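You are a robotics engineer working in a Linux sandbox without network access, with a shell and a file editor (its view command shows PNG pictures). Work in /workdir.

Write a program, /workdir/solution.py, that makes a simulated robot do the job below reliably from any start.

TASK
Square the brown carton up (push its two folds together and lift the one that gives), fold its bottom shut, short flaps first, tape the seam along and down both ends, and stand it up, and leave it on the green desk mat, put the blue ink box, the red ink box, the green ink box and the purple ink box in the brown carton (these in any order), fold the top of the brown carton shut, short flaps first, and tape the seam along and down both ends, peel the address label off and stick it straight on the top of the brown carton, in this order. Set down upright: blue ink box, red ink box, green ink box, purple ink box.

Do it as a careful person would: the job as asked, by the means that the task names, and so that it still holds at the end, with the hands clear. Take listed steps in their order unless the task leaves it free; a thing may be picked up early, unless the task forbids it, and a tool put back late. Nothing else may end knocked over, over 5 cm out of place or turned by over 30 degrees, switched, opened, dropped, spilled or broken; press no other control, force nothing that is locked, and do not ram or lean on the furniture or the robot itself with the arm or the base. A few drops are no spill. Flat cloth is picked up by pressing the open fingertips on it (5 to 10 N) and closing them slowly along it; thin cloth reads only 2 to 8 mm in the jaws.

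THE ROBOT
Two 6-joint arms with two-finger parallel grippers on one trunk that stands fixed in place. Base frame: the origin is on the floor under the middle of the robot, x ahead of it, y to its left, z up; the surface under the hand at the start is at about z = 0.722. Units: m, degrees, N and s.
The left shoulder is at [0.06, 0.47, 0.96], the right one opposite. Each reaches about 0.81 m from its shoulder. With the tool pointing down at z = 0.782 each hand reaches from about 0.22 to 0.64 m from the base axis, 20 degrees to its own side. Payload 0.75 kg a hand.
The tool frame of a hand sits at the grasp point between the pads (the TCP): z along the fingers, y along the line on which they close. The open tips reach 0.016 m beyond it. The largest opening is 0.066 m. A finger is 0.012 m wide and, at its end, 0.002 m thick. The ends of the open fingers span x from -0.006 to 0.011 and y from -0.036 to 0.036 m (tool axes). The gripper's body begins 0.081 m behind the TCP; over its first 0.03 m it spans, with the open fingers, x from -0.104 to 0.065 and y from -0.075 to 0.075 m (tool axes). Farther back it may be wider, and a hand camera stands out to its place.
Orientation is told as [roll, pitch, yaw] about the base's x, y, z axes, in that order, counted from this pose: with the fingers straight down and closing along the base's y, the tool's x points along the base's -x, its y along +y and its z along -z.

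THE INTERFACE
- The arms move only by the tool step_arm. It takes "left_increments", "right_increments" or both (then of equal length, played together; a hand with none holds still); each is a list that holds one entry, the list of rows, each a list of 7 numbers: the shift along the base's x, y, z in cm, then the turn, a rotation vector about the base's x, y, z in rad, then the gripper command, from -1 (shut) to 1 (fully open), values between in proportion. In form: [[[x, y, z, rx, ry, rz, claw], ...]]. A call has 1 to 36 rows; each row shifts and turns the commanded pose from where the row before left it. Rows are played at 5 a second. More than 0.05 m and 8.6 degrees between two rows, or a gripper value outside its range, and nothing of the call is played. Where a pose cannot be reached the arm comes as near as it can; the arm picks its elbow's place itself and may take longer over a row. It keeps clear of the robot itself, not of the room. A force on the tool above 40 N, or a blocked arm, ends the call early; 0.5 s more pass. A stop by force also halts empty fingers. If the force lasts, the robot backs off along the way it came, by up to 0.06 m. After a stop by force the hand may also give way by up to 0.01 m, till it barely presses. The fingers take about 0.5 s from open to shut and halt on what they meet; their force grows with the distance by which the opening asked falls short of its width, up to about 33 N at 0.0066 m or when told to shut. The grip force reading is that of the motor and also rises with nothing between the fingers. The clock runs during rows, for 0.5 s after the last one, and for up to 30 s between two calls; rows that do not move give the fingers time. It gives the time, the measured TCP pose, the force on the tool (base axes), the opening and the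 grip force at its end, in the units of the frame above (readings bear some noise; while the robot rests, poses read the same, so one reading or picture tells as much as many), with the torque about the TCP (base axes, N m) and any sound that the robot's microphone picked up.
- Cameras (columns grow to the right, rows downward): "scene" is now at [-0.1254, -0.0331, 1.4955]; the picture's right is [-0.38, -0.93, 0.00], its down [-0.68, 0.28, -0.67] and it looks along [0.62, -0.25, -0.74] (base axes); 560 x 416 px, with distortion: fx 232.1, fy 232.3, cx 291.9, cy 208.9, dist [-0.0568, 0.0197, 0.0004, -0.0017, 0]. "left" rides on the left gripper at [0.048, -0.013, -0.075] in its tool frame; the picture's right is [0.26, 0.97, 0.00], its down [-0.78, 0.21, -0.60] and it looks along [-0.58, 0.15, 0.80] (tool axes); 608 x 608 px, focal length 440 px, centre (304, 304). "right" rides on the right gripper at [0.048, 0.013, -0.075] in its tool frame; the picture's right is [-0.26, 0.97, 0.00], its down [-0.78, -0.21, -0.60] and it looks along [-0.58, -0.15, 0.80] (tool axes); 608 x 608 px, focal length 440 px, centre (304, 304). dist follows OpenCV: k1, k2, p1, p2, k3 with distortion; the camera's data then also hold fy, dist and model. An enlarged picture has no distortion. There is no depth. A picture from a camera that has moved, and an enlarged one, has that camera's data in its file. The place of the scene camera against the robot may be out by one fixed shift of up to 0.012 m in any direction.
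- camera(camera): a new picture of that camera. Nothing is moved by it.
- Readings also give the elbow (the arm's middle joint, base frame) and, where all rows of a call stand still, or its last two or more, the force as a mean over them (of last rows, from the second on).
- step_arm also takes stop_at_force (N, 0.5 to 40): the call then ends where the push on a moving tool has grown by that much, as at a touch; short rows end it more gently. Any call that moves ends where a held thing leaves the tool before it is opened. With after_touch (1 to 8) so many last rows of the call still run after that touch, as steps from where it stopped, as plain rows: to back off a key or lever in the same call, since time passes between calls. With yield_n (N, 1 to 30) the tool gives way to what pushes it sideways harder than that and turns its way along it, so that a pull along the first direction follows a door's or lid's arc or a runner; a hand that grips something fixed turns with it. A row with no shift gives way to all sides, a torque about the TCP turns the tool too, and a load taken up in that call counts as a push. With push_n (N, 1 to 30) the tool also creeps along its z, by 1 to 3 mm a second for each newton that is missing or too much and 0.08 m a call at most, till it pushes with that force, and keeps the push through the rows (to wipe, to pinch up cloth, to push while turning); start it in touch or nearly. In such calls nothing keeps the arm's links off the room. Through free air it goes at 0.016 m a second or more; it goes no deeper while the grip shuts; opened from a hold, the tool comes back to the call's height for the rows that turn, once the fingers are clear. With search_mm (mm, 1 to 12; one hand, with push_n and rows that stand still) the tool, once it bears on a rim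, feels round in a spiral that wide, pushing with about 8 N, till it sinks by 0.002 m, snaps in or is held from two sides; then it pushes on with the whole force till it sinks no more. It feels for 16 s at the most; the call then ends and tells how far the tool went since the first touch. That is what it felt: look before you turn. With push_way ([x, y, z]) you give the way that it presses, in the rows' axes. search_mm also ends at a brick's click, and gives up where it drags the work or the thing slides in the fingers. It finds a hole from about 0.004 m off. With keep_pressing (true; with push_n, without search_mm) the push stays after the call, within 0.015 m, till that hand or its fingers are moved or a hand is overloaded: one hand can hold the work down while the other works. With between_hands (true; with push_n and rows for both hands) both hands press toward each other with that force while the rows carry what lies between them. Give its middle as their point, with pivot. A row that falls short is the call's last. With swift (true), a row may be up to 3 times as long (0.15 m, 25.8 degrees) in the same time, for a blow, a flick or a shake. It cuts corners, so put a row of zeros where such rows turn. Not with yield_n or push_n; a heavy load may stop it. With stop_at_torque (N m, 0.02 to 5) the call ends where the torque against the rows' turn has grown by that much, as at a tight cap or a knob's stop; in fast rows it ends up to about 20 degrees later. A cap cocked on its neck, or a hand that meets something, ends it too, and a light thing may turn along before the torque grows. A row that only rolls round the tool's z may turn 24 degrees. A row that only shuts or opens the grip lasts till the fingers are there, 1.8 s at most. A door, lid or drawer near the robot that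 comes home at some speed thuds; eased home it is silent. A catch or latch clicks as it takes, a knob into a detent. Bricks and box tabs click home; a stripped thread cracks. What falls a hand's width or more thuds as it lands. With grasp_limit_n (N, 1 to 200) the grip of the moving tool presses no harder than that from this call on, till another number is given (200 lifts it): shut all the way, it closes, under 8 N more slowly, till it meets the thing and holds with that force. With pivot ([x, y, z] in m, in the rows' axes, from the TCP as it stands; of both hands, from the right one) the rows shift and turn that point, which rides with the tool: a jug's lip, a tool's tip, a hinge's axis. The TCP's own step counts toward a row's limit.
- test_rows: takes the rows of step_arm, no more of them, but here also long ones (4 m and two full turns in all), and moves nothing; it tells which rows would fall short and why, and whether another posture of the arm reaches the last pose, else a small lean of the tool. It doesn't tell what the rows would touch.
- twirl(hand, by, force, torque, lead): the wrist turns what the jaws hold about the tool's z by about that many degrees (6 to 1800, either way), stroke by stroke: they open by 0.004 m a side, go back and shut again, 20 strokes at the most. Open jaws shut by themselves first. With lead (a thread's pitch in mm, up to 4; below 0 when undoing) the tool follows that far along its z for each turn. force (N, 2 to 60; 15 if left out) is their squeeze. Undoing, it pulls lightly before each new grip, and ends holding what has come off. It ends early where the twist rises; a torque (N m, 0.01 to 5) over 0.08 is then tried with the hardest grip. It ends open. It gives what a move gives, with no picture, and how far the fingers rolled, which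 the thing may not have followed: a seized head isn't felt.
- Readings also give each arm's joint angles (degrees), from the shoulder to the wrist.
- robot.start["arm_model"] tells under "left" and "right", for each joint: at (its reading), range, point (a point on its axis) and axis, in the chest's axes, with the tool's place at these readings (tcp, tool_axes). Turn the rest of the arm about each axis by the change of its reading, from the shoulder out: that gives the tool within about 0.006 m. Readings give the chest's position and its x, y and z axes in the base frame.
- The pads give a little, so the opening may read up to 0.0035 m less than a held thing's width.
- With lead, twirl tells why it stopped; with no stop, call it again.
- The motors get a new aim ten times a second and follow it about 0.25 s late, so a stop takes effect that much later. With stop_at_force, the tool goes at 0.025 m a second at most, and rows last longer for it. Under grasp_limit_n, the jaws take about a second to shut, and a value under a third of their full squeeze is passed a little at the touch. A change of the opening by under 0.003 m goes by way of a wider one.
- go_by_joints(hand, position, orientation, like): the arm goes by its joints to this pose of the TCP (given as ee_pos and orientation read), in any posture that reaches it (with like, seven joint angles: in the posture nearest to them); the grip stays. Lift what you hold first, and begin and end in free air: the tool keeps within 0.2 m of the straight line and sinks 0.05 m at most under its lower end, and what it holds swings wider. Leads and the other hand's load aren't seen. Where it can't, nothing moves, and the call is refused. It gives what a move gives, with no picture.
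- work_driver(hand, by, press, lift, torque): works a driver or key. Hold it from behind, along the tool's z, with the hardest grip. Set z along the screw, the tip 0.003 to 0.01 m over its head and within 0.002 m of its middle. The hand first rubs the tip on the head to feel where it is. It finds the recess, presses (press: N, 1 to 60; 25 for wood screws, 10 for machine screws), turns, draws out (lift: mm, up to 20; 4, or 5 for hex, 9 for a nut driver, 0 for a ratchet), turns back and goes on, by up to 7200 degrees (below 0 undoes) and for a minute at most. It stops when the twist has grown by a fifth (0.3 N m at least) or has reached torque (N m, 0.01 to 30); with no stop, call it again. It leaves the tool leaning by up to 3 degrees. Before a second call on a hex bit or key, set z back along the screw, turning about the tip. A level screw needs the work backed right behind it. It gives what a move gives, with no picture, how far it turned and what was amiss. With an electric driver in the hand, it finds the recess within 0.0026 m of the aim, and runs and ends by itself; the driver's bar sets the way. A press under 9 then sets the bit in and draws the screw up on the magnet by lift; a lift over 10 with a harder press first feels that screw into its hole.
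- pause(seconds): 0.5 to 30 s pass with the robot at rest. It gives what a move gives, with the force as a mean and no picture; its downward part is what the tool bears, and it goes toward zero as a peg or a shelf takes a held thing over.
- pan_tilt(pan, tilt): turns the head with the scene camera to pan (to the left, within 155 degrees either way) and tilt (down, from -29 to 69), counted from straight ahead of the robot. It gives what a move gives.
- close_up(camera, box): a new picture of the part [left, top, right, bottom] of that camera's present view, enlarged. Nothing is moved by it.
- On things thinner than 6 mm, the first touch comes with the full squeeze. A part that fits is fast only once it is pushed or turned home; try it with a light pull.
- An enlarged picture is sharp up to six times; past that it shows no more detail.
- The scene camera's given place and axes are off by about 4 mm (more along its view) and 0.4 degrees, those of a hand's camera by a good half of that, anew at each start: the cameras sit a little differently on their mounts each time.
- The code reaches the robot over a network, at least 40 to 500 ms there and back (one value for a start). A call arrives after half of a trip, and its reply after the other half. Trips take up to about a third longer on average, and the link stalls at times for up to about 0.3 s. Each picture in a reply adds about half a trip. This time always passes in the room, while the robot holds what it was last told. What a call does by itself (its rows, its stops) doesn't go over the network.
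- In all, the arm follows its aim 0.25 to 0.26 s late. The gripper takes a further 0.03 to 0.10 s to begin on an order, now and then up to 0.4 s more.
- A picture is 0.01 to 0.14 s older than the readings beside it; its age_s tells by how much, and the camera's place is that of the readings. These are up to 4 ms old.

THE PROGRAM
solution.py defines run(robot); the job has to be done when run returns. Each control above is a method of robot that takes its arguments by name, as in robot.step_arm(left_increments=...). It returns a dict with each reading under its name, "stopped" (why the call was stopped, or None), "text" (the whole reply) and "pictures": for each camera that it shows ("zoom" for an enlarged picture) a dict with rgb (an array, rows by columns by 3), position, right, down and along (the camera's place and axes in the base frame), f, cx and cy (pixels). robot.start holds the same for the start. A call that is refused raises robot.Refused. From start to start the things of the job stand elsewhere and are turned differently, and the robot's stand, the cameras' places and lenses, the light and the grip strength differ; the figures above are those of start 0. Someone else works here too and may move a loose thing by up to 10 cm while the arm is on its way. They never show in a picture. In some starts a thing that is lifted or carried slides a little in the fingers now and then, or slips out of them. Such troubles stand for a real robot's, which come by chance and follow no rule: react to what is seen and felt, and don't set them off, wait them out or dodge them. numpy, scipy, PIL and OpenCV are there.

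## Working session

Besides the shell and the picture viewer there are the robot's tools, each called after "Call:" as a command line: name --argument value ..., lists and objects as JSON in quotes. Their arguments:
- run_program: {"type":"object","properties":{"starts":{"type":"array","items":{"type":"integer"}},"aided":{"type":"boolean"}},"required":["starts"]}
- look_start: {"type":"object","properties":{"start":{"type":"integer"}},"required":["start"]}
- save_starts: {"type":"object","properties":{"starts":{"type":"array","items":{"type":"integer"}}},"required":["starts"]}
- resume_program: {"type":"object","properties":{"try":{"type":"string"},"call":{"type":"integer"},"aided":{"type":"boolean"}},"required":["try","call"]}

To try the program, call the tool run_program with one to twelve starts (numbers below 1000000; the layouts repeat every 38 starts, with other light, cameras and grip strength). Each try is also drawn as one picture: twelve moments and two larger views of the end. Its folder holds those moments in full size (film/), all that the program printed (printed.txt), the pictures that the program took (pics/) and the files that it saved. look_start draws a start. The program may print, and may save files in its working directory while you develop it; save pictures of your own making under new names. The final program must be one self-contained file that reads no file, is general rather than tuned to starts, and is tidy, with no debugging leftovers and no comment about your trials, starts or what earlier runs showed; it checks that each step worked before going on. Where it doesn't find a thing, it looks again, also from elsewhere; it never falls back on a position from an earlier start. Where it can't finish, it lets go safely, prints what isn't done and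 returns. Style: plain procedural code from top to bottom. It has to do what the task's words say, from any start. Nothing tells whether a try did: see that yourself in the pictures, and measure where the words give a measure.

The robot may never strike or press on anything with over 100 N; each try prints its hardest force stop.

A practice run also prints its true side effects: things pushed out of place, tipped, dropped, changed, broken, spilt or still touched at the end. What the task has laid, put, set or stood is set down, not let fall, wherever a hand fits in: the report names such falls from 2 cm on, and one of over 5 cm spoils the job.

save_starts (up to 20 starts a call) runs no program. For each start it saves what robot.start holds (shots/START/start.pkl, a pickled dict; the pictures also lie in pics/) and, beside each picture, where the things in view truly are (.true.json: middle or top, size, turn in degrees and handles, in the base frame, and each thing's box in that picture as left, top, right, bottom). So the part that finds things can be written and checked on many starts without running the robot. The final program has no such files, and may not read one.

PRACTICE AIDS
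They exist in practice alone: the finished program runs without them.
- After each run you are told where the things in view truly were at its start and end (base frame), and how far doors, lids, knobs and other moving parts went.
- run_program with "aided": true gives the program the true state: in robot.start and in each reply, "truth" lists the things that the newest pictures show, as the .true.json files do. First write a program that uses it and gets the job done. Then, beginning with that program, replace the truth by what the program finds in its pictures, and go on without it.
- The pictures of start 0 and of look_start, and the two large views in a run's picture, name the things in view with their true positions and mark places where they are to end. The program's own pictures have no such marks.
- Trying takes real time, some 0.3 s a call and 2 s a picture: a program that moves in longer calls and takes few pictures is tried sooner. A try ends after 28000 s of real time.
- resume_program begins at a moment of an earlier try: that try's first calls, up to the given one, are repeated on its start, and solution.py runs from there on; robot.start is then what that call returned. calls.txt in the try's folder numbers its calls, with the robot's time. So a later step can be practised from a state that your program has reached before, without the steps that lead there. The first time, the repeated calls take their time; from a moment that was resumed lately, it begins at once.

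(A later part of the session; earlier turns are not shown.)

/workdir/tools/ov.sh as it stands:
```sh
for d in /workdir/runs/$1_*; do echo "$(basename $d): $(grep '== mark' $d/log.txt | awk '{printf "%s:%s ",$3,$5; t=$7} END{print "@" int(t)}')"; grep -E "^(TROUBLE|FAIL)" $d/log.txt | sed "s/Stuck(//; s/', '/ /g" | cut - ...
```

Call:
run_program --starts '[114,115,118,120,121,123,124,127,128,129,130,131]' --aided true

```text
start 114: the program ran to its end; ended at 2045 s after 1051 calls; force stops 0; side effects: none; picture: runs/072_start114/film.png
truly, at the start (base frame, m): brown carton middle [0.426, -0.186, 0.724], turned -82.0 degrees; green desk mat top [0.42, -0.19, 0.722], turned -90.0 degrees; blue ink box middle [0.327, 0.075, 0.751], turned -72.0 degrees; brown carton inside top [0.376, -0.192, 0.795], turned -82.0 degrees; red ink box middle [0.263, 0.171, 0.751], turned 127.0 degrees; green ink box middle [0.402, 0.077, 0.751], turned -108.0 degrees; purple ink box middle [0.355, 0.16, 0.751], turned -178.0 degrees; address label middle [0.506, 0.139, 0.795], turned -103.0 degrees; brown carton left bottom flap middle [0.335, -0.167, 0.73], turned to 0.0 degrees (shut 90.0, open 0.0); brown carton left wall middle [0.422, -0.156, 0.73], turned to 2.0 degrees (shut 90.0, open 0.0); brown carton front bottom flap middle [0.335, -0.198, 0.724], turned to 0.0 degrees (shut 90.0, open 0.0); brown carton left top flap middle [0.508, -0.144, 0.73], turned to 0.0 degrees (shut 90.0, open 0.0); brown carton back bottom flap middle [0.354, -0.337, 0.733], turned to 0.0 degrees (shut 90.0, open 0.0); brown carton front top flap middle [0.516, -0.174, 0.724], turned to 0.0 degrees (shut 90.0, open 0.0); brown carton back wall middle [0.444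, -0.324, 0.733], turned to 178.0 degrees (shut 90.0, open 0.0); brown carton back top flap middle [0.535, -0.312, 0.733], turned to 0.0 degrees (shut 90.0, open 0.0)
truly, at the end (base frame, m): brown carton middle [0.452, -0.06, 0.779], turned -37.0 degrees; blue ink box middle [0.355, -0.119, 0.76], turned -128.0 degrees; green ink box middle [0.4, -0.153, 0.756], turned -35.0 degrees; address label middle [0.421, -0.105, 0.837], turned -127.0 degrees; red tape gun middle [0.419, -0.521, 0.749], turned 7.0 degrees
truly, parts that move: brown carton left bottom flap turns from 90 (shut) to 0 (open) degrees: 0 at the start, 0 to 142.3 on the way, 89.7 at the end; brown carton left wall turns from 90 (shut) to 0 (open) degrees: 2 at the start, 2 to 135 on the way, 88.1 at the end; brown carton front bottom flap turns from 90 (shut) to 0 (open) degrees: 0 at the start, -5.4 to 90.4 on the way, 90 at the end; brown carton left top flap turns from 90 (shut) to 0 (open) degrees: 0 at the start, -97.3 to 114 on the way, 90 at the end; brown carton back bottom flap turns from 90 (shut) to 0 (open) degrees: 0 at the start, -6.1 to 90.9 on the way, 90 at the end; brown carton front top flap turns from 90 (shut) to 0 (open) degrees: 0 at the start, -118.9 to 90.4 on the way, 90.3 at the end; brown carton back wall turns from 90 (shut) to 0 (open) degrees: 178 at the start, 45 to 178 on the way, 91.9 at the end; brown carton back top flap turns from 90 (shut) to 0 (open) degrees: 0 at the start, -107.1 to 90.4 on the way, 90.3 at the end

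start 115: the program ran to its end; ended at 2240 s after 1151 calls; force stops 0; side effects: none; picture: runs/072_start115/film.png
truly, at the start (base frame, m): brown carton middle [0.382, -0.048, 0.724], turned -77.0 degrees; green desk mat top [0.42, -0.09, 0.722], turned -90.0 degrees; blue ink box middle [0.283, 0.14, 0.751], turned -52.0 degrees; brown carton inside top [0.334, -0.059, 0.795], turned -77.0 degrees; red ink box middle [0.299, 0.218, 0.751], turned -112.0 degrees; green ink box middle [0.453, 0.159, 0.751], turned -80.0 degrees; purple ink box middle [0.407, 0.259, 0.751], turned -25.0 degrees; address label middle [0.544, 0.219, 0.795], turned -78.0 degrees; brown carton left wall middle [0.375, -0.019, 0.73], turned to 2.0 degrees (shut 90.0, open 0.0); brown carton left bottom flap middle [0.29, -0.039, 0.73], turned to 0.0 degrees (shut 90.0, open 0.0); brown carton front bottom flap middle [0.293, -0.069, 0.724], turned to 0.0 degrees (shut 90.0, open 0.0); brown carton left top flap middle [0.46, 0.001, 0.73], turned to 0.0 degrees (shut 90.0, open 0.0); brown carton front top flap middle [0.471, -0.027, 0.724], turned to 0.0 degrees (shut 90.0, open 0.0); brown carton back wall middle [0.414, -0.184, 0.733], turned to 178.0 degrees (shut 90.0, open 0.0); brown carton back bottom flap middle [0.325, -0.205, 0.733], turned to 0.0 degrees (shut 90.0, open 0.0); label feeder middle [0.583, 0.228, 0.757], turned -78.0 degrees
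truly, at the end (base frame, m): blue ink box middle [0.354, -0.116, 0.76], turned 147.0 degrees; address label middle [0.421, -0.094, 0.837], turned -121.0 degrees
truly, parts that move: brown carton left wall turns from 90 (shut) to 0 (open) degrees: 2 at the start, 2 to 135 on the way, 89.8 at the end; brown carton left bottom flap turns from 90 (shut) to 0 (open) degrees: 0 at the start, 0 to 142.5 on the way, 89.7 at the end; brown carton front bottom flap turns from 90 (shut) to 0 (open) degrees: 0 at the start, -0.1 to 90.4 on the way, 90 at the end; brown carton left top flap turns from 90 (shut) to 0 (open) degrees: 0 at the start, -94.8 to 114.5 on the way, 90 at the end; brown carton front top flap turns from 90 (shut) to 0 (open) degrees: 0 at the start, -117.3 to 90.4 on the way, 90.3 at the end; brown carton back wall turns from 90 (shut) to 0 (open) degrees: 178 at the start, 45 to 178 on the way, 90.2 at the end; brown carton back bottom flap turns from 90 (shut) to 0 (open) degrees: 0 at the start, 0 to 90.8 on the way, 90 at the end; brown carton back top flap turns from 90 (shut) to 0 (open) degrees: 0 at the start, -108 to 90.6 on the way, 90.3 at the end
Beginning the step again: something has slipped out of the fingers
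Beginning the step again: something has slipped out of the fingers

start 118: the program ran to its end; ended at 2381 s after 1155 calls; force stops 0; side effects: none; picture: runs/072_start118/film.png
truly, at the start (base frame, m): brown carton middle [0.514, -0.204, 0.724], turned -72.0 degrees; green desk mat top [0.47, -0.24, 0.722], turned -90.0 degrees; blue ink box middle [0.364, 0.0, 0.751], turned 95.0 degrees; brown carton inside top [0.467, -0.219, 0.795], turned -72.0 degrees; red ink box middle [0.33, 0.095, 0.751], turned -37.0 degrees; green ink box middle [0.458, 0.025, 0.751], turned -64.0 degrees; purple ink box middle [0.411, 0.122, 0.751], turned -131.0 degrees; address label middle [0.549, 0.051, 0.795], turned -100.0 degrees; brown carton left bottom flap middle [0.422, -0.202, 0.73], turned to 0.0 degrees (shut 90.0, open 0.0); brown carton front bottom flap middle [0.427, -0.232, 0.724], turned to 0.0 degrees (shut 90.0, open 0.0); brown carton left wall middle [0.505, -0.176, 0.73], turned to 2.0 degrees (shut 90.0, open 0.0); brown carton back bottom flap middle [0.47, -0.365, 0.733], turned to 0.0 degrees (shut 90.0, open 0.0); label feeder middle [0.589, 0.044, 0.757], turned -100.0 degrees; brown carton back wall middle [0.557, -0.337, 0.733], turned to 178.0 degrees (shut 90.0, open 0.0); brown carton left top flap middle [0.588, -0.149, 0.73], turned to 0.0 degrees (shut 90.0, open 0.0); brown carton front top flap middle [0.601, -0.176, 0.724], turned to 0.0 degrees (shut 90.0, open 0.0)
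truly, at the end (base frame, m): brown carton middle [0.518, -0.107, 0.779], turned -32.0 degrees; blue ink box middle [0.472, -0.203, 0.756], turned 59.0 degrees; green ink box middle [0.499, -0.157, 0.756], turned 148.0 degrees; address label middle [0.489, -0.152, 0.837], turned -120.0 degrees
truly, parts that move: brown carton left bottom flap turns from 90 (shut) to 0 (open) degrees: 0 at the start, 0 to 142.7 on the way, 89.7 at the end; brown carton front bottom flap turns from 90 (shut) to 0 (open) degrees: 0 at the start, -4.6 to 90.3 on the way, 90 at the end; brown carton left wall turns from 90 (shut) to 0 (open) degrees: 2 at the start, 2 to 135 on the way, 88.4 at the end; brown carton back bottom flap turns from 90 (shut) to 0 (open) degrees: 0 at the start, -4.7 to 90.8 on the way, 90 at the end; brown carton back wall turns from 90 (shut) to 0 (open) degrees: 178 at the start, 45 to 178 on the way, 91.6 at the end; brown carton left top flap turns from 90 (shut) to 0 (open) degrees: 0 at the start, -101 to 115.9 on the way, 90 at the end; brown carton front top flap turns from 90 (shut) to 0 (open) degrees: 0 at the start, -119.2 to 90.4 on the way, 90.3 at the end; brown carton right bottom flap turns from 90 (shut) to 0 (open) degrees: -0 at the start, -0 to 143.5 on the way, 89.7 at the end

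start 120: the program ran to its end; ended at 2022 s after 976 calls; force stops 0; side effects: none; picture: runs/072_start120/film.png
truly, at the start (base frame, m): green desk mat top [0.42, -0.14, 0.722], turned -90.0 degrees; blue ink box middle [0.297, 0.078, 0.752], turned -74.0 degrees; brown carton inside top [0.357, -0.091, 0.795], turned -84.0 degrees; red ink box middle [0.31, 0.184, 0.751], turned 122.0 degrees; green ink box middle [0.489, 0.079, 0.752], turned 118.0 degrees; purple ink box middle [0.512, 0.171, 0.751], turned -40.0 degrees; address label middle [0.579, 0.169, 0.795], turned -96.0 degrees; brown carton back wall middle [0.421, -0.225, 0.733], turned to 178.0 degrees (shut 90.0, open 0.0); brown carton back bottom flap middle [0.33, -0.235, 0.733], turned to 0.0 degrees (shut 90.0, open 0.0); brown carton left wall middle [0.403, -0.056, 0.73], turned to 2.0 degrees (shut 90.0, open 0.0); brown carton front bottom flap middle [0.315, -0.096, 0.724], turned to 0.0 degrees (shut 90.0, open 0.0); brown carton left bottom flap middle [0.316, -0.066, 0.73], turned to 0.0 degrees (shut 90.0, open 0.0); brown carton back top flap middle [0.512, -0.215, 0.733], turned to 0.0 degrees (shut 90.0, open 0.0); brown carton front top flap middle [0.497, -0.076, 0.724], turned to 0.0 degrees (shut 90.0, open 0.0); brown carton left top flap middle [0.49, -0.047, 0.73], turned to 0.0 degrees (shut 90.0, open 0.0); label feeder middle [0.619, 0.164, 0.757], turned -96.0 degrees
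truly, at the end (base frame, m): brown carton middle [0.464, -0.061, 0.779], turned -36.0 degrees; green ink box middle [0.37, -0.122, 0.76], turned 53.0 degrees; address label middle [0.434, -0.103, 0.837], turned -125.0 degrees
truly, parts that move: brown carton back wall turns from 90 (shut) to 0 (open) degrees: 178 at the start, 45 to 178 on the way, 91.6 at the end; brown carton back bottom flap turns from 90 (shut) to 0 (open) degrees: 0 at the start, 0 to 90.7 on the way, 90 at the end; brown carton left wall turns from 90 (shut) to 0 (open) degrees: 2 at the start, 2 to 135 on the way, 88.4 at the end; brown carton front bottom flap turns from 90 (shut) to 0 (open) degrees: 0 at the start, 0 to 90.4 on the way, 90 at the end; brown carton left bottom flap turns from 90 (shut) to 0 (open) degrees: 0 at the start, 0 to 142.8 on the way, 89.7 at the end; brown carton back top flap turns from 90 (shut) to 0 (open) degrees: 0 at the start, -109.8 to 90.4 on the way, 90 at the end; brown carton front top flap turns from 90 (shut) to 0 (open) degrees: 0 at the start, -116.3 to 90.4 on the way, 90.3 at the end; brown carton left top flap turns from 90 (shut) to 0 (open) degrees: 0 at the start, -96.7 to 115.9 on the way, 90 at the end

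start 121: the program ran to its end; ended at 2315 s after 1085 calls; force stops 0; side effects: none; picture: runs/072_start121/film.png
truly, at the start (base frame, m): green desk mat top [0.42, -0.19, 0.722], turned -90.0 degrees; blue ink box middle [0.335, 0.031, 0.752], turned -79.0 degrees; brown carton inside top [0.394, -0.156, 0.795], turned -83.0 degrees; red ink box middle [0.324, 0.136, 0.751], turned 50.0 degrees; green ink box middle [0.406, 0.033, 0.752], turned -117.0 degrees; purple ink box middle [0.391, 0.159, 0.751], turned 2.0 degrees; address label middle [0.511, 0.135, 0.795], turned -95.0 degrees; brown carton left bottom flap middle [0.353, -0.131, 0.73], turned to 0.0 degrees (shut 90.0, open 0.0); brown carton front bottom flap middle [0.353, -0.161, 0.724], turned to 0.0 degrees (shut 90.0, open 0.0); brown carton left wall middle [0.44, -0.121, 0.73], turned to 2.0 degrees (shut 90.0, open 0.0); brown carton back bottom flap middle [0.369, -0.3, 0.733], turned to 0.0 degrees (shut 90.0, open 0.0); label feeder middle [0.551, 0.131, 0.757], turned -95.0 degrees; brown carton back wall middle [0.46, -0.289, 0.733], turned to 178.0 degrees (shut 90.0, open 0.0); brown carton left top flap middle [0.527, -0.11, 0.73], turned to 0.0 degrees (shut 90.0, open 0.0); brown carton front top flap middle [0.534, -0.14, 0.724], turned to 0.0 degrees (shut 90.0, open 0.0); brown carton back top flap middle [0.551, -0.279, 0.733], turned to 0.0 degrees (shut 90.0, open 0.0)
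truly, at the end (base frame, m): brown carton middle [0.448, -0.054, 0.779], turned -34.0 degrees; green ink box middle [0.358, -0.113, 0.76], turned -125.0 degrees; purple ink box middle [0.427, -0.104, 0.756], turned 57.0 degrees; address label middle [0.418, -0.096, 0.837], turned -123.0 degrees
truly, parts that move: brown carton left bottom flap turns from 90 (shut) to 0 (open) degrees: 0 at the start, 0 to 142.8 on the way, 89.7 at the end; brown carton front bottom flap turns from 90 (shut) to 0 (open) degrees: 0 at the start, -1.6 to 90.4 on the way, 90 at the end; brown carton left wall turns from 90 (shut) to 0 (open) degrees: 2 at the start, 2 to 135 on the way, 89 at the end; brown carton back bottom flap turns from 90 (shut) to 0 (open) degrees: 0 at the start, -1.7 to 91.1 on the way, 90 at the end; brown carton back wall turns from 90 (shut) to 0 (open) degrees: 178 at the start, 45 to 178 on the way, 91 at the end; brown carton left top flap turns from 90 (shut) to 0 (open) degrees: 0 at the start, -96.8 to 113.6 on the way, 90 at the end; brown carton front top flap turns from 90 (shut) to 0 (open) degrees: 0 at the start, -117.9 to 90.4 on the way, 90.3 at the end; brown carton back top flap turns from 90 (shut) to 0 (open) degrees: 0 at the start, -108 to 90.5 on the way, 90.1 at the end
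Beginning the step again: something has slipped out of the fingers
Beginning the step again: something has slipped out of the fingers

start 123: the program ran to its end; ended at 1172 s after 590 calls; force stops 0; side effects: wp ink purple was dropped, not set down; purple ink box was let fall 10 cm into its place; picture: runs/072_start123/film.png
truly, at the start (base frame, m): brown carton middle [0.415, -0.12, 0.724], turned -90.0 degrees; green desk mat top [0.42, -0.19, 0.722], turned -90.0 degrees; blue ink box middle [0.31, 0.06, 0.751], turned -86.0 degrees; brown carton inside top [0.365, -0.12, 0.795], turned -90.0 degrees; red ink box middle [0.313, 0.119, 0.751], turned -176.0 degrees; green ink box middle [0.381, 0.032, 0.752], turned -57.0 degrees; purple ink box middle [0.382, 0.144, 0.751], turned -9.0 degrees; address label middle [0.506, 0.11, 0.795], turned -90.0 degrees; brown carton back bottom flap middle [0.324, -0.26, 0.733], turned to 0.0 degrees (shut 90.0, open 0.0); brown carton back wall middle [0.415, -0.26, 0.733], turned to 178.0 degrees (shut 90.0, open 0.0); label feeder middle [0.546, 0.11, 0.757], turned -90.0 degrees; brown carton front bottom flap middle [0.324, -0.12, 0.724], turned to 0.0 degrees (shut 90.0, open 0.0); brown carton left bottom flap middle [0.328, -0.09, 0.73], turned to 0.0 degrees (shut 90.0, open 0.0); brown carton left wall middle [0.415, -0.09, 0.73], turned to 2.0 degrees (shut 90.0, open 0.0); brown carton back top flap middle [0.506, -0.26, 0.733], turned to 0.0 degrees (shut 90.0, open 0.0); brown carton front top flap middle [0.506, -0.12, 0.724], turned to 0.0 degrees (shut 90.0, open 0.0)
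truly, at the end (base frame, m): brown carton middle [0.454, -0.06, 0.779], turned -34.0 degrees; green desk mat top [0.42, -0.19, 0.722], turned -90.0 degrees; blue ink box middle [0.444, 0.18, 0.751], turned 178.0 degrees; brown carton inside top [0.413, -0.12, 0.73], turned -34.0 degrees; red ink box middle [0.314, -0.358, 0.753], turned 90.0 degrees; green ink box middle [0.264, 0.18, 0.751], turned -87.0 degrees; purple ink box middle [0.39, 0.211, 0.741], turned -85.0 degrees; address label middle [0.506, 0.11, 0.795], turned -90.0 degrees
truly, parts that move: brown carton back bottom flap turns from 90 (shut) to 0 (open) degrees: 0 at the start, -1.2 to 90.7 on the way, 90 at the end; brown carton back wall turns from 90 (shut) to 0 (open) degrees: 178 at the start, 45 to 178 on the way, 91.9 at the end; brown carton front bottom flap turns from 90 (shut) to 0 (open) degrees: 0 at the start, -1.2 to 90.4 on the way, 90.1 at the end; brown carton left bottom flap turns from 90 (shut) to 0 (open) degrees: 0 at the start, 0 to 142.9 on the way, 89.8 at the end; brown carton left wall turns from 90 (shut) to 0 (open) degrees: 2 at the start, 2 to 135 on the way, 88.1 at the end; brown carton back top flap turns from 90 (shut) to 0 (open) degrees: 0 at the start, 0 to 13.3 on the way, 0.7 at the end; brown carton front top flap turns from 90 (shut) to 0 (open) degrees: 0 at the start, -7.1 to 1.2 on the way, -0.5 at the end; brown carton left top flap turns from 90 (shut) to 0 (open) degrees: 0 at the start, 0 to 0 on the way, -0 at the end
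Beginning the step again: something has slipped out of the fingers
Beginning the step again: the purple ink box is not to be found
Beginning the step again: the purple ink box is not to be found

start 124: the program ran to its end; ended at 1959 s after 976 calls; force stops 0; side effects: none; picture: runs/072_start124/film.png
truly, at the start (base frame, m): green desk mat top [0.47, -0.14, 0.722], turned -90.0 degrees; blue ink box middle [0.313, 0.123, 0.751], turned -146.0 degrees; brown carton inside top [0.418, -0.094, 0.795], turned -111.0 degrees; red ink box middle [0.395, 0.16, 0.751], turned 176.0 degrees; green ink box middle [0.515, 0.093, 0.751], turned 102.0 degrees; purple ink box middle [0.497, 0.19, 0.751], turned -149.0 degrees; address label middle [0.611, 0.186, 0.795], turned -96.0 degrees; brown carton front bottom flap middle [0.379, -0.08, 0.724], turned to 0.0 degrees (shut 90.0, open 0.0); brown carton left bottom flap middle [0.393, -0.053, 0.73], turned to 0.0 degrees (shut 90.0, open 0.0); brown carton back bottom flap middle [0.33, -0.211, 0.733], turned to 0.0 degrees (shut 90.0, open 0.0); brown carton left wall middle [0.475, -0.083, 0.73], turned to 2.0 degrees (shut 90.0, open 0.0); brown carton back wall middle [0.415, -0.243, 0.733], turned to 178.0 degrees (shut 90.0, open 0.0); brown carton left top flap middle [0.557, -0.114, 0.73], turned to 0.0 degrees (shut 90.0, open 0.0); brown carton front top flap middle [0.55, -0.144, 0.724], turned to 0.0 degrees (shut 90.0, open 0.0); brown carton back top flap middle [0.501, -0.275, 0.733], turned to 0.0 degrees (shut 90.0, open 0.0); label feeder middle [0.651, 0.181, 0.757], turned -96.0 degrees
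truly, at the end (base frame, m): brown carton middle [0.495, -0.048, 0.779], turned -29.0 degrees; red ink box middle [0.409, -0.116, 0.76], turned -121.0 degrees; address label middle [0.474, -0.094, 0.837], turned -119.0 degrees
truly, parts that move: brown carton front bottom flap turns from 90 (shut) to 0 (open) degrees: 0 at the start, -0.6 to 90.3 on the way, 90 at the end; brown carton left bottom flap turns from 90 (shut) to 0 (open) degrees: 0 at the start, 0 to 143 on the way, 89.7 at the end; brown carton back bottom flap turns from 90 (shut) to 0 (open) degrees: 0 at the start, -0.8 to 90.7 on the way, 90 at the end; brown carton left wall turns from 90 (shut) to 0 (open) degrees: 2 at the start, 2 to 135 on the way, 87.8 at the end; brown carton back wall turns from 90 (shut) to 0 (open) degrees: 178 at the start, 45 to 178 on the way, 92.2 at the end; brown carton left top flap turns from 90 (shut) to 0 (open) degrees: 0 at the start, -98.3 to 114.9 on the way, 90 at the end; brown carton front top flap turns from 90 (shut) to 0 (open) degrees: 0 at the start, -119 to 90.4 on the way, 90.3 at the end; brown carton back top flap turns from 90 (shut) to 0 (open) degrees: 0 at the start, -107.9 to 90.4 on the way, 90.1 at the end

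start 127: the program ran to its end; ended at 2037 s after 1053 calls; force stops 0; side effects: none; picture: runs/072_start127/film.png
truly, at the start (base frame, m): brown carton middle [0.4, -0.115, 0.724], turned -92.0 degrees; green desk mat top [0.47, -0.14, 0.722], turned -90.0 degrees; blue ink box middle [0.32, 0.088, 0.751], turned -8.0 degrees; brown carton inside top [0.35, -0.113, 0.795], turned -92.0 degrees; red ink box middle [0.364, 0.165, 0.751], turned 4.0 degrees; green ink box middle [0.469, 0.101, 0.751], turned 62.0 degrees; purple ink box middle [0.55, 0.166, 0.751], turned 68.0 degrees; address label middle [0.645, 0.141, 0.795], turned -81.0 degrees; brown carton left bottom flap middle [0.313, -0.081, 0.73], turned to 0.0 degrees (shut 90.0, open 0.0); brown carton left wall middle [0.401, -0.084, 0.73], turned to 2.0 degrees (shut 90.0, open 0.0); brown carton front bottom flap middle [0.308, -0.111, 0.724], turned to 0.0 degrees (shut 90.0, open 0.0); brown carton back bottom flap middle [0.303, -0.251, 0.733], turned to 0.0 degrees (shut 90.0, open 0.0); brown carton left top flap middle [0.488, -0.087, 0.73], turned to 0.0 degrees (shut 90.0, open 0.0); brown carton back wall middle [0.395, -0.254, 0.733], turned to 178.0 degrees (shut 90.0, open 0.0); brown carton front top flap middle [0.491, -0.118, 0.724], turned to 0.0 degrees (shut 90.0, open 0.0); brown carton back top flap middle [0.486, -0.258, 0.733], turned to 0.0 degrees (shut 90.0, open 0.0)
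truly, at the end (base frame, m): brown carton middle [0.488, -0.039, 0.779], turned -33.0 degrees; blue ink box middle [0.397, -0.1, 0.76], turned 56.0 degrees; address label middle [0.466, -0.08, 0.837], turned -121.0 degrees
truly, parts that move: brown carton left bottom flap turns from 90 (shut) to 0 (open) degrees: 0 at the start, 0 to 142.7 on the way, 89.7 at the end; brown carton left wall turns from 90 (shut) to 0 (open) degrees: 2 at the start, 2 to 135 on the way, 87.9 at the end; brown carton front bottom flap turns from 90 (shut) to 0 (open) degrees: 0 at the start, -2.4 to 90.3 on the way, 90 at the end; brown carton back bottom flap turns from 90 (shut) to 0 (open) degrees: 0 at the start, -2.2 to 90.4 on the way, 90 at the end; brown carton left top flap turns from 90 (shut) to 0 (open) degrees: 0 at the start, -98 to 113.2 on the way, 90 at the end; brown carton back wall turns from 90 (shut) to 0 (open) degrees: 178 at the start, 45 to 178 on the way, 92.1 at the end; brown carton front top flap turns from 90 (shut) to 0 (open) degrees: 0 at the start, -116.7 to 90.4 on the way, 90.3 at the end; brown carton back top flap turns from 90 (shut) to 0 (open) degrees: 0 at the start, -108.2 to 90.4 on the way, 90.2 at the end

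start 128: the program ran to its end; ended at 2274 s after 1028 calls; force stops 0; side effects: none; picture: runs/072_start128/film.png
truly, at the start (base frame, m): green desk mat top [0.42, -0.09, 0.722], turned -90.0 degrees; blue ink box middle [0.369, 0.221, 0.751], turned 24.0 degrees; brown carton inside top [0.313, -0.085, 0.795], turned -82.0 degrees; red ink box middle [0.29, 0.213, 0.751], turned 25.0 degrees; green ink box middle [0.283, 0.141, 0.751], turned -5.0 degrees; purple ink box middle [0.437, 0.224, 0.751], turned -89.0 degrees; address label middle [0.499, 0.223, 0.795], turned -85.0 degrees; brown carton left wall middle [0.358, -0.048, 0.73], turned to 2.0 degrees (shut 90.0, open 0.0); brown carton left top flap middle [0.445, -0.036, 0.73], turned to 0.0 degrees (shut 90.0, open 0.0); brown carton front top flap middle [0.453, -0.066, 0.724], turned to 0.0 degrees (shut 90.0, open 0.0); brown carton back wall middle [0.382, -0.217, 0.733], turned to 178.0 degrees (shut 90.0, open 0.0); brown carton back top flap middle [0.472, -0.204, 0.733], turned to 0.0 degrees (shut 90.0, open 0.0); brown carton left bottom flap middle [0.272, -0.06, 0.73], turned to 0.0 degrees (shut 90.0, open 0.0); brown carton front bottom flap middle [0.272, -0.091, 0.724], turned to 0.0 degrees (shut 90.0, open 0.0); brown carton back bottom flap middle [0.291, -0.229, 0.733], turned to 0.0 degrees (shut 90.0, open 0.0); label feeder middle [0.539, 0.226, 0.757], turned -85.0 degrees
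truly, at the end (base frame, m): brown carton middle [0.448, -0.066, 0.779], turned -32.0 degrees; green ink box middle [0.355, -0.131, 0.76], turned 60.0 degrees; purple ink box middle [0.402, -0.161, 0.756], turned -122.0 degrees; address label middle [0.422, -0.111, 0.837], turned -122.0 degrees
truly, parts that move: brown carton left wall turns from 90 (shut) to 0 (open) degrees: 2 at the start, 2 to 135 on the way, 88.7 at the end; brown carton left top flap turns from 90 (shut) to 0 (open) degrees: 0 at the start, -97.3 to 113.1 on the way, 90 at the end; brown carton front top flap turns from 90 (shut) to 0 (open) degrees: 0 at the start, -117.2 to 90.4 on the way, 90.3 at the end; brown carton back wall turns from 90 (shut) to 0 (open) degrees: 178 at the start, 45 to 178 on the way, 91.3 at the end; brown carton back top flap turns from 90 (shut) to 0 (open) degrees: 0 at the start, -107.8 to 90.4 on the way, 90 at the end; brown carton left bottom flap turns from 90 (shut) to 0 (open) degrees: 0 at the start, 0 to 142.9 on the way, 89.7 at the end; brown carton front bottom flap turns from 90 (shut) to 0 (open) degrees: 0 at the start, 0 to 90.4 on the way, 90 at the end; brown carton back bottom flap turns from 90 (shut) to 0 (open) degrees: 0 at the start, 0 to 90.9 on the way, 90 at the end

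start 129: the program ran to its end; ended at 2017 s after 1066 calls; force stops 0; side effects: none; picture: runs/072_start129/film.png
truly, at the start (base frame, m): green desk mat top [0.47, -0.14, 0.722], turned -90.0 degrees; blue ink box middle [0.353, 0.06, 0.753], turned 127.0 degrees; brown carton inside top [0.42, -0.131, 0.795], turned -75.0 degrees; red ink box middle [0.372, 0.164, 0.751], turned 90.0 degrees; green ink box middle [0.464, 0.1, 0.751], turned -121.0 degrees; purple ink box middle [0.516, 0.185, 0.751], turned -95.0 degrees; address label middle [0.63, 0.177, 0.795], turned -94.0 degrees; brown carton back bottom flap middle [0.415, -0.277, 0.733], turned to 0.0 degrees (shut 90.0, open 0.0); brown carton front bottom flap middle [0.38, -0.142, 0.724], turned to 0.0 degrees (shut 90.0, open 0.0); brown carton back wall middle [0.503, -0.254, 0.733], turned to 178.0 degrees (shut 90.0, open 0.0); brown carton left bottom flap middle [0.376, -0.112, 0.73], turned to 0.0 degrees (shut 90.0, open 0.0); brown carton left wall middle [0.46, -0.09, 0.73], turned to 2.0 degrees (shut 90.0, open 0.0); brown carton back top flap middle [0.592, -0.231, 0.733], turned to 0.0 degrees (shut 90.0, open 0.0); brown carton front top flap middle [0.556, -0.096, 0.724], turned to 0.0 degrees (shut 90.0, open 0.0); brown carton left top flap middle [0.545, -0.067, 0.73], turned to 0.0 degrees (shut 90.0, open 0.0); red tape gun middle [0.466, -0.482, 0.749], turned 14.0 degrees
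truly, at the end (base frame, m): brown carton middle [0.498, -0.057, 0.779], turned -31.0 degrees; red ink box middle [0.41, -0.123, 0.76], turned 63.0 degrees; address label middle [0.469, -0.104, 0.837], turned -120.0 degrees
truly, parts that move: brown carton back bottom flap turns from 90 (shut) to 0 (open) degrees: 0 at the start, -5 to 90.5 on the way, 90 at the end; brown carton front bottom flap turns from 90 (shut) to 0 (open) degrees: 0 at the start, -4.6 to 90.4 on the way, 90 at the end; brown carton back wall turns from 90 (shut) to 0 (open) degrees: 178 at the start, 45 to 178 on the way, 91.9 at the end; brown carton left bottom flap turns from 90 (shut) to 0 (open) degrees: 0 at the start, 0 to 142.5 on the way, 89.7 at the end; brown carton left wall turns from 90 (shut) to 0 (open) degrees: 2 at the start, 2 to 135 on the way, 88.1 at the end; brown carton back top flap turns from 90 (shut) to 0 (open) degrees: 0 at the start, -110.1 to 90.4 on the way, 90.1 at the end; brown carton front top flap turns from 90 (shut) to 0 (open) degrees: 0 at the start, -116.2 to 90.4 on the way, 90.3 at the end; brown carton left top flap turns from 90 (shut) to 0 (open) degrees: 0 at the start, -99.2 to 113.3 on the way, 90 at the end

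start 130: the program ran to its end; ended at 1914 s after 1014 calls; force stops 0; side effects: none; picture: runs/072_start130/film.png
truly, at the start (base frame, m): brown carton middle [0.438, -0.082, 0.724], turned -100.0 degrees; green desk mat top [0.47, -0.14, 0.722], turned -90.0 degrees; blue ink box middle [0.329, 0.12, 0.751], turned -152.0 degrees; brown carton inside top [0.389, -0.074, 0.795], turned -100.0 degrees; red ink box middle [0.362, 0.211, 0.751], turned -121.0 degrees; green ink box middle [0.513, 0.126, 0.751], turned 130.0 degrees; purple ink box middle [0.443, 0.171, 0.751], turned 177.0 degrees; address label middle [0.656, 0.153, 0.795], turned -103.0 degrees; brown carton front bottom flap middle [0.348, -0.067, 0.724], turned to 0.0 degrees (shut 90.0, open 0.0); brown carton left bottom flap middle [0.357, -0.038, 0.73], turned to 0.0 degrees (shut 90.0, open 0.0); brown carton back bottom flap middle [0.325, -0.205, 0.733], turned to 0.0 degrees (shut 90.0, open 0.0); brown carton left wall middle [0.443, -0.052, 0.73], turned to 2.0 degrees (shut 90.0, open 0.0); brown carton back wall middle [0.415, -0.22, 0.733], turned to 178.0 degrees (shut 90.0, open 0.0); brown carton left top flap middle [0.529, -0.067, 0.73], turned to 0.0 degrees (shut 90.0, open 0.0); brown carton front top flap middle [0.528, -0.097, 0.724], turned to 0.0 degrees (shut 90.0, open 0.0); brown carton back top flap middle [0.505, -0.235, 0.733], turned to 0.0 degrees (shut 90.0, open 0.0)
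truly, at the end (base frame, m): brown carton middle [0.495, -0.058, 0.779], turned -31.0 degrees; purple ink box middle [0.402, -0.123, 0.76], turned 148.0 degrees; address label middle [0.466, -0.106, 0.837], turned -120.0 degrees
truly, parts that move: brown carton front bottom flap turns from 90 (shut) to 0 (open) degrees: 0 at the start, 0 to 90.3 on the way, 90 at the end; brown carton left bottom flap turns from 90 (shut) to 0 (open) degrees: 0 at the start, 0 to 142.8 on the way, 89.7 at the end; brown carton back bottom flap turns from 90 (shut) to 0 (open) degrees: 0 at the start, 0 to 90.6 on the way, 90 at the end; brown carton left wall turns from 90 (shut) to 0 (open) degrees: 2 at the start, 2 to 135 on the way, 88.6 at the end; brown carton back wall turns from 90 (shut) to 0 (open) degrees: 178 at the start, 45 to 178 on the way, 91.4 at the end; brown carton left top flap turns from 90 (shut) to 0 (open) degrees: 0 at the start, -99.5 to 111.5 on the way, 90 at the end; brown carton front top flap turns from 90 (shut) to 0 (open) degrees: 0 at the start, -116.5 to 90.4 on the way, 90.3 at the end; brown carton back top flap turns from 90 (shut) to 0 (open) degrees: 0 at the start, -107.9 to 90.3 on the way, 90.3 at the end

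start 131: the program ran to its end; ended at 2031 s after 1013 calls; force stops 0; side effects: none; picture: runs/072_start131/film.png
truly, at the start (base frame, m): green desk mat top [0.42, -0.19, 0.722], turned -90.0 degrees; blue ink box middle [0.296, 0.087, 0.751], turned -152.0 degrees; brown carton inside top [0.368, -0.139, 0.795], turned -70.0 degrees; red ink box middle [0.387, 0.055, 0.751], turned -157.0 degrees; green ink box middle [0.469, 0.116, 0.751], turned -31.0 degrees; purple ink box middle [0.368, 0.191, 0.751], turned 22.0 degrees; address label middle [0.545, 0.133, 0.795], turned -108.0 degrees; brown carton front bottom flap middle [0.328, -0.153, 0.724], turned to 0.0 degrees (shut 90.0, open 0.0); brown carton left bottom flap middle [0.322, -0.123, 0.73], turned to 0.0 degrees (shut 90.0, open 0.0); brown carton back bottom flap middle [0.376, -0.285, 0.733], turned to 0.0 degrees (shut 90.0, open 0.0); brown carton left wall middle [0.404, -0.094, 0.73], turned to 2.0 degrees (shut 90.0, open 0.0); brown carton back wall middle [0.462, -0.253, 0.733], turned to 178.0 degrees (shut 90.0, open 0.0); brown carton left top flap middle [0.486, -0.064, 0.73], turned to 0.0 degrees (shut 90.0, open 0.0); brown carton front top flap middle [0.5, -0.091, 0.724], turned to 0.0 degrees (shut 90.0, open 0.0); brown carton back top flap middle [0.548, -0.222, 0.733], turned to 0.0 degrees (shut 90.0, open 0.0); label feeder middle [0.583, 0.121, 0.757], turned -108.0 degrees
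truly, at the end (base frame, m): brown carton middle [0.464, -0.061, 0.779], turned -37.0 degrees; blue ink box middle [0.396, -0.077, 0.76], turned -128.0 degrees; purple ink box middle [0.364, -0.12, 0.76], turned 53.0 degrees; address label middle [0.434, -0.102, 0.837], turned -126.0 degrees
truly, parts that move: brown carton front bottom flap turns from 90 (shut) to 0 (open) degrees: 0 at the start, -2.6 to 90.3 on the way, 90 at the end; brown carton left bottom flap turns from 90 (shut) to 0 (open) degrees: 0 at the start, 0 to 142.6 on the way, 89.7 at the end; brown carton back bottom flap turns from 90 (shut) to 0 (open) degrees: 0 at the start, -2.9 to 90.9 on the way, 90 at the end; brown carton left wall turns from 90 (shut) to 0 (open) degrees: 2 at the start, 2 to 135 on the way, 88.8 at the end; brown carton back wall turns from 90 (shut) to 0 (open) degrees: 178 at the start, 45 to 178 on the way, 91.2 at the end; brown carton left top flap turns from 90 (shut) to 0 (open) degrees: 0 at the start, -98.9 to 114.3 on the way, 90 at the end; brown carton front top flap turns from 90 (shut) to 0 (open) degrees: 0 at the start, -116.9 to 90.4 on the way, 90.3 at the end; brown carton back top flap turns from 90 (shut) to 0 (open) degrees: 0 at the start, -108 to 90.4 on the way, 90.1 at the end
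Beginning the step again: something has slipped out of the fingers
Beginning the step again: something has slipped out of the fingers
```

```bash
cd /workdir && bash tools/ov.sh 072
```

```text
072_start114: cal:61 survey:75 square:156 up:189 short:225 yaw:246 long:297 tape:379 stand:489 spread:664 pack:741 short2:778 long2:883 tape2:950 label:1037 slide:1050 end:1051 @2044
072_start115: cal:60 survey:74 square:296 up:331 short:369 yaw:391 long:443 tape:523 stand:603 spread:664 pack:848 short2:889 long2:992 tape2:1066 label:1147 slide:1150 end:1151 @2239
TROUBLE 224 'something has slipped out of the fingers') ['square_up:144 see_carton:66 search:25 views_of:13 park:337 travel:306 follow:294 play:71']
TROUBLE 720 'something has slipped out of the fingers') ['pack_inks:77 pack_ink:62 bring_ink:117 take_ink:58 shift:126 move:114 move_both:110 play:71']
  !! 224 step_arm stopped in row 4 (right hand): the held thing left the tool; the command
  !! 720 step_arm stopped in row 4 (left hand): the held thing left the tool; the commande
072_start118: cal:58 survey:72 square:275 up:334 short:372 yaw:407 long:457 tape:537 stand:618 spread:759 pack:841 short2:882 long2:979 tape2:1052 label:1139 slide:1153 end:1155 @2380
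072_start120: cal:58 survey:72 square:149 up:182 short:220 yaw:242 long:292 tape:373 stand:454 spread:522 pack:674 short2:715 long2:812 tape2:889 label:972 slide:975 end:976 @2021
072_start121: cal:59 survey:73 square:208 up:243 short:283 yaw:302 long:351 tape:497 stand:576 spread:710 pack:784 short2:824 long2:926 tape2:996 label:1081 slide:1084 end:1085 @2314
TROUBLE 99 'something has slipped out of the fingers') ['square_up:136 make_room:155 put_aside:146 take_ink:58 shift:126 move:114 move_both:110 play:71']
TROUBLE 419 'something has slipped out of the fingers') ['tape_bottom:18 tape_seam:216 put_gun_back:62 go_to_start:76 travel:306 follow:294 play:71']
  !! 99 step_arm stopped in row 4 (left hand): the held thing left the tool; the commanded
  !! 419 step_arm stopped in row 23 (right hand): the held thing left the tool; the comman
072_start123: cal:60 survey:74 square:168 up:202 short:239 yaw:259 long:311 tape:385 stand:464 @887
TROUBLE 499 'something has slipped out of the fingers') ['spread_flaps:52 bring_ink:124 set_ink_down:85 go_to_start:76 travel:306 follow:294 play:71']
TROUBLE 532 'the purple ink box is not to be found') ['look_round:108 see_ink:44 search:29']
TROUBLE 560 'the purple ink box is not to be found') ['look_round:108 see_ink:44 search:29']
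TROUBLE 588 'the purple ink box is not to be found') ['look_round:108 see_ink:44 search:29']
  !! 499 step_arm stopped in row 9 (left hand): the held thing left the tool; the commande
072_start124: cal:59 survey:73 square:171 up:202 short:243 yaw:264 long:312 tape:389 stand:466 spread:530 pack:671 short2:712 long2:810 tape2:886 label:972 slide:975 end:976 @1958
072_start127: cal:59 survey:73 square:188 up:221 short:262 yaw:285 long:334 tape:410 stand:491 spread:558 pack:731 short2:772 long2:882 tape2:953 label:1049 slide:1052 end:1053 @2036
072_start128: cal:59 survey:73 square:207 up:240 short:276 yaw:299 long:350 tape:424 stand:501 spread:559 pack:707 short2:748 long2:845 tape2:923 label:1014 slide:1027 end:1028 @2273
072_start129: cal:60 survey:74 square:238 up:270 short:309 yaw:330 long:385 tape:468 stand:545 spread:605 pack:762 short2:804 long2:900 tape2:978 label:1062 slide:1065 end:1066 @2017
072_start130: cal:60 survey:74 square:167 up:200 short:239 yaw:262 long:310 tape:392 stand:472 spread:531 pack:693 short2:734 long2:832 tape2:909 label:1000 slide:1013 end:1014 @1913
072_start131: cal:59 survey:73 square:160 up:192 short:231 yaw:252 long:302 tape:377 stand:455 spread:604 pack:702 short2:741 long2:847 tape2:919 label:999 slide:1012 end:1013 @2030
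TROUBLE 473 'something has slipped out of the fingers') ['spread_flaps:52 bring_ink:124 set_ink_down:90 settle:143 play:71']
TROUBLE 621 'something has slipped out of the fingers') ['pack_inks:77 pack_ink:63 take_ink:58 shift:126 move:114 move_both:110 play:71']
  !! 473 step_arm stopped in row 2 (right hand): the held thing left the tool; the command
  !! 621 step_arm stopped in row 4 (right hand): the held thing left the tool; the command
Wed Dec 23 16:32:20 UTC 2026
```

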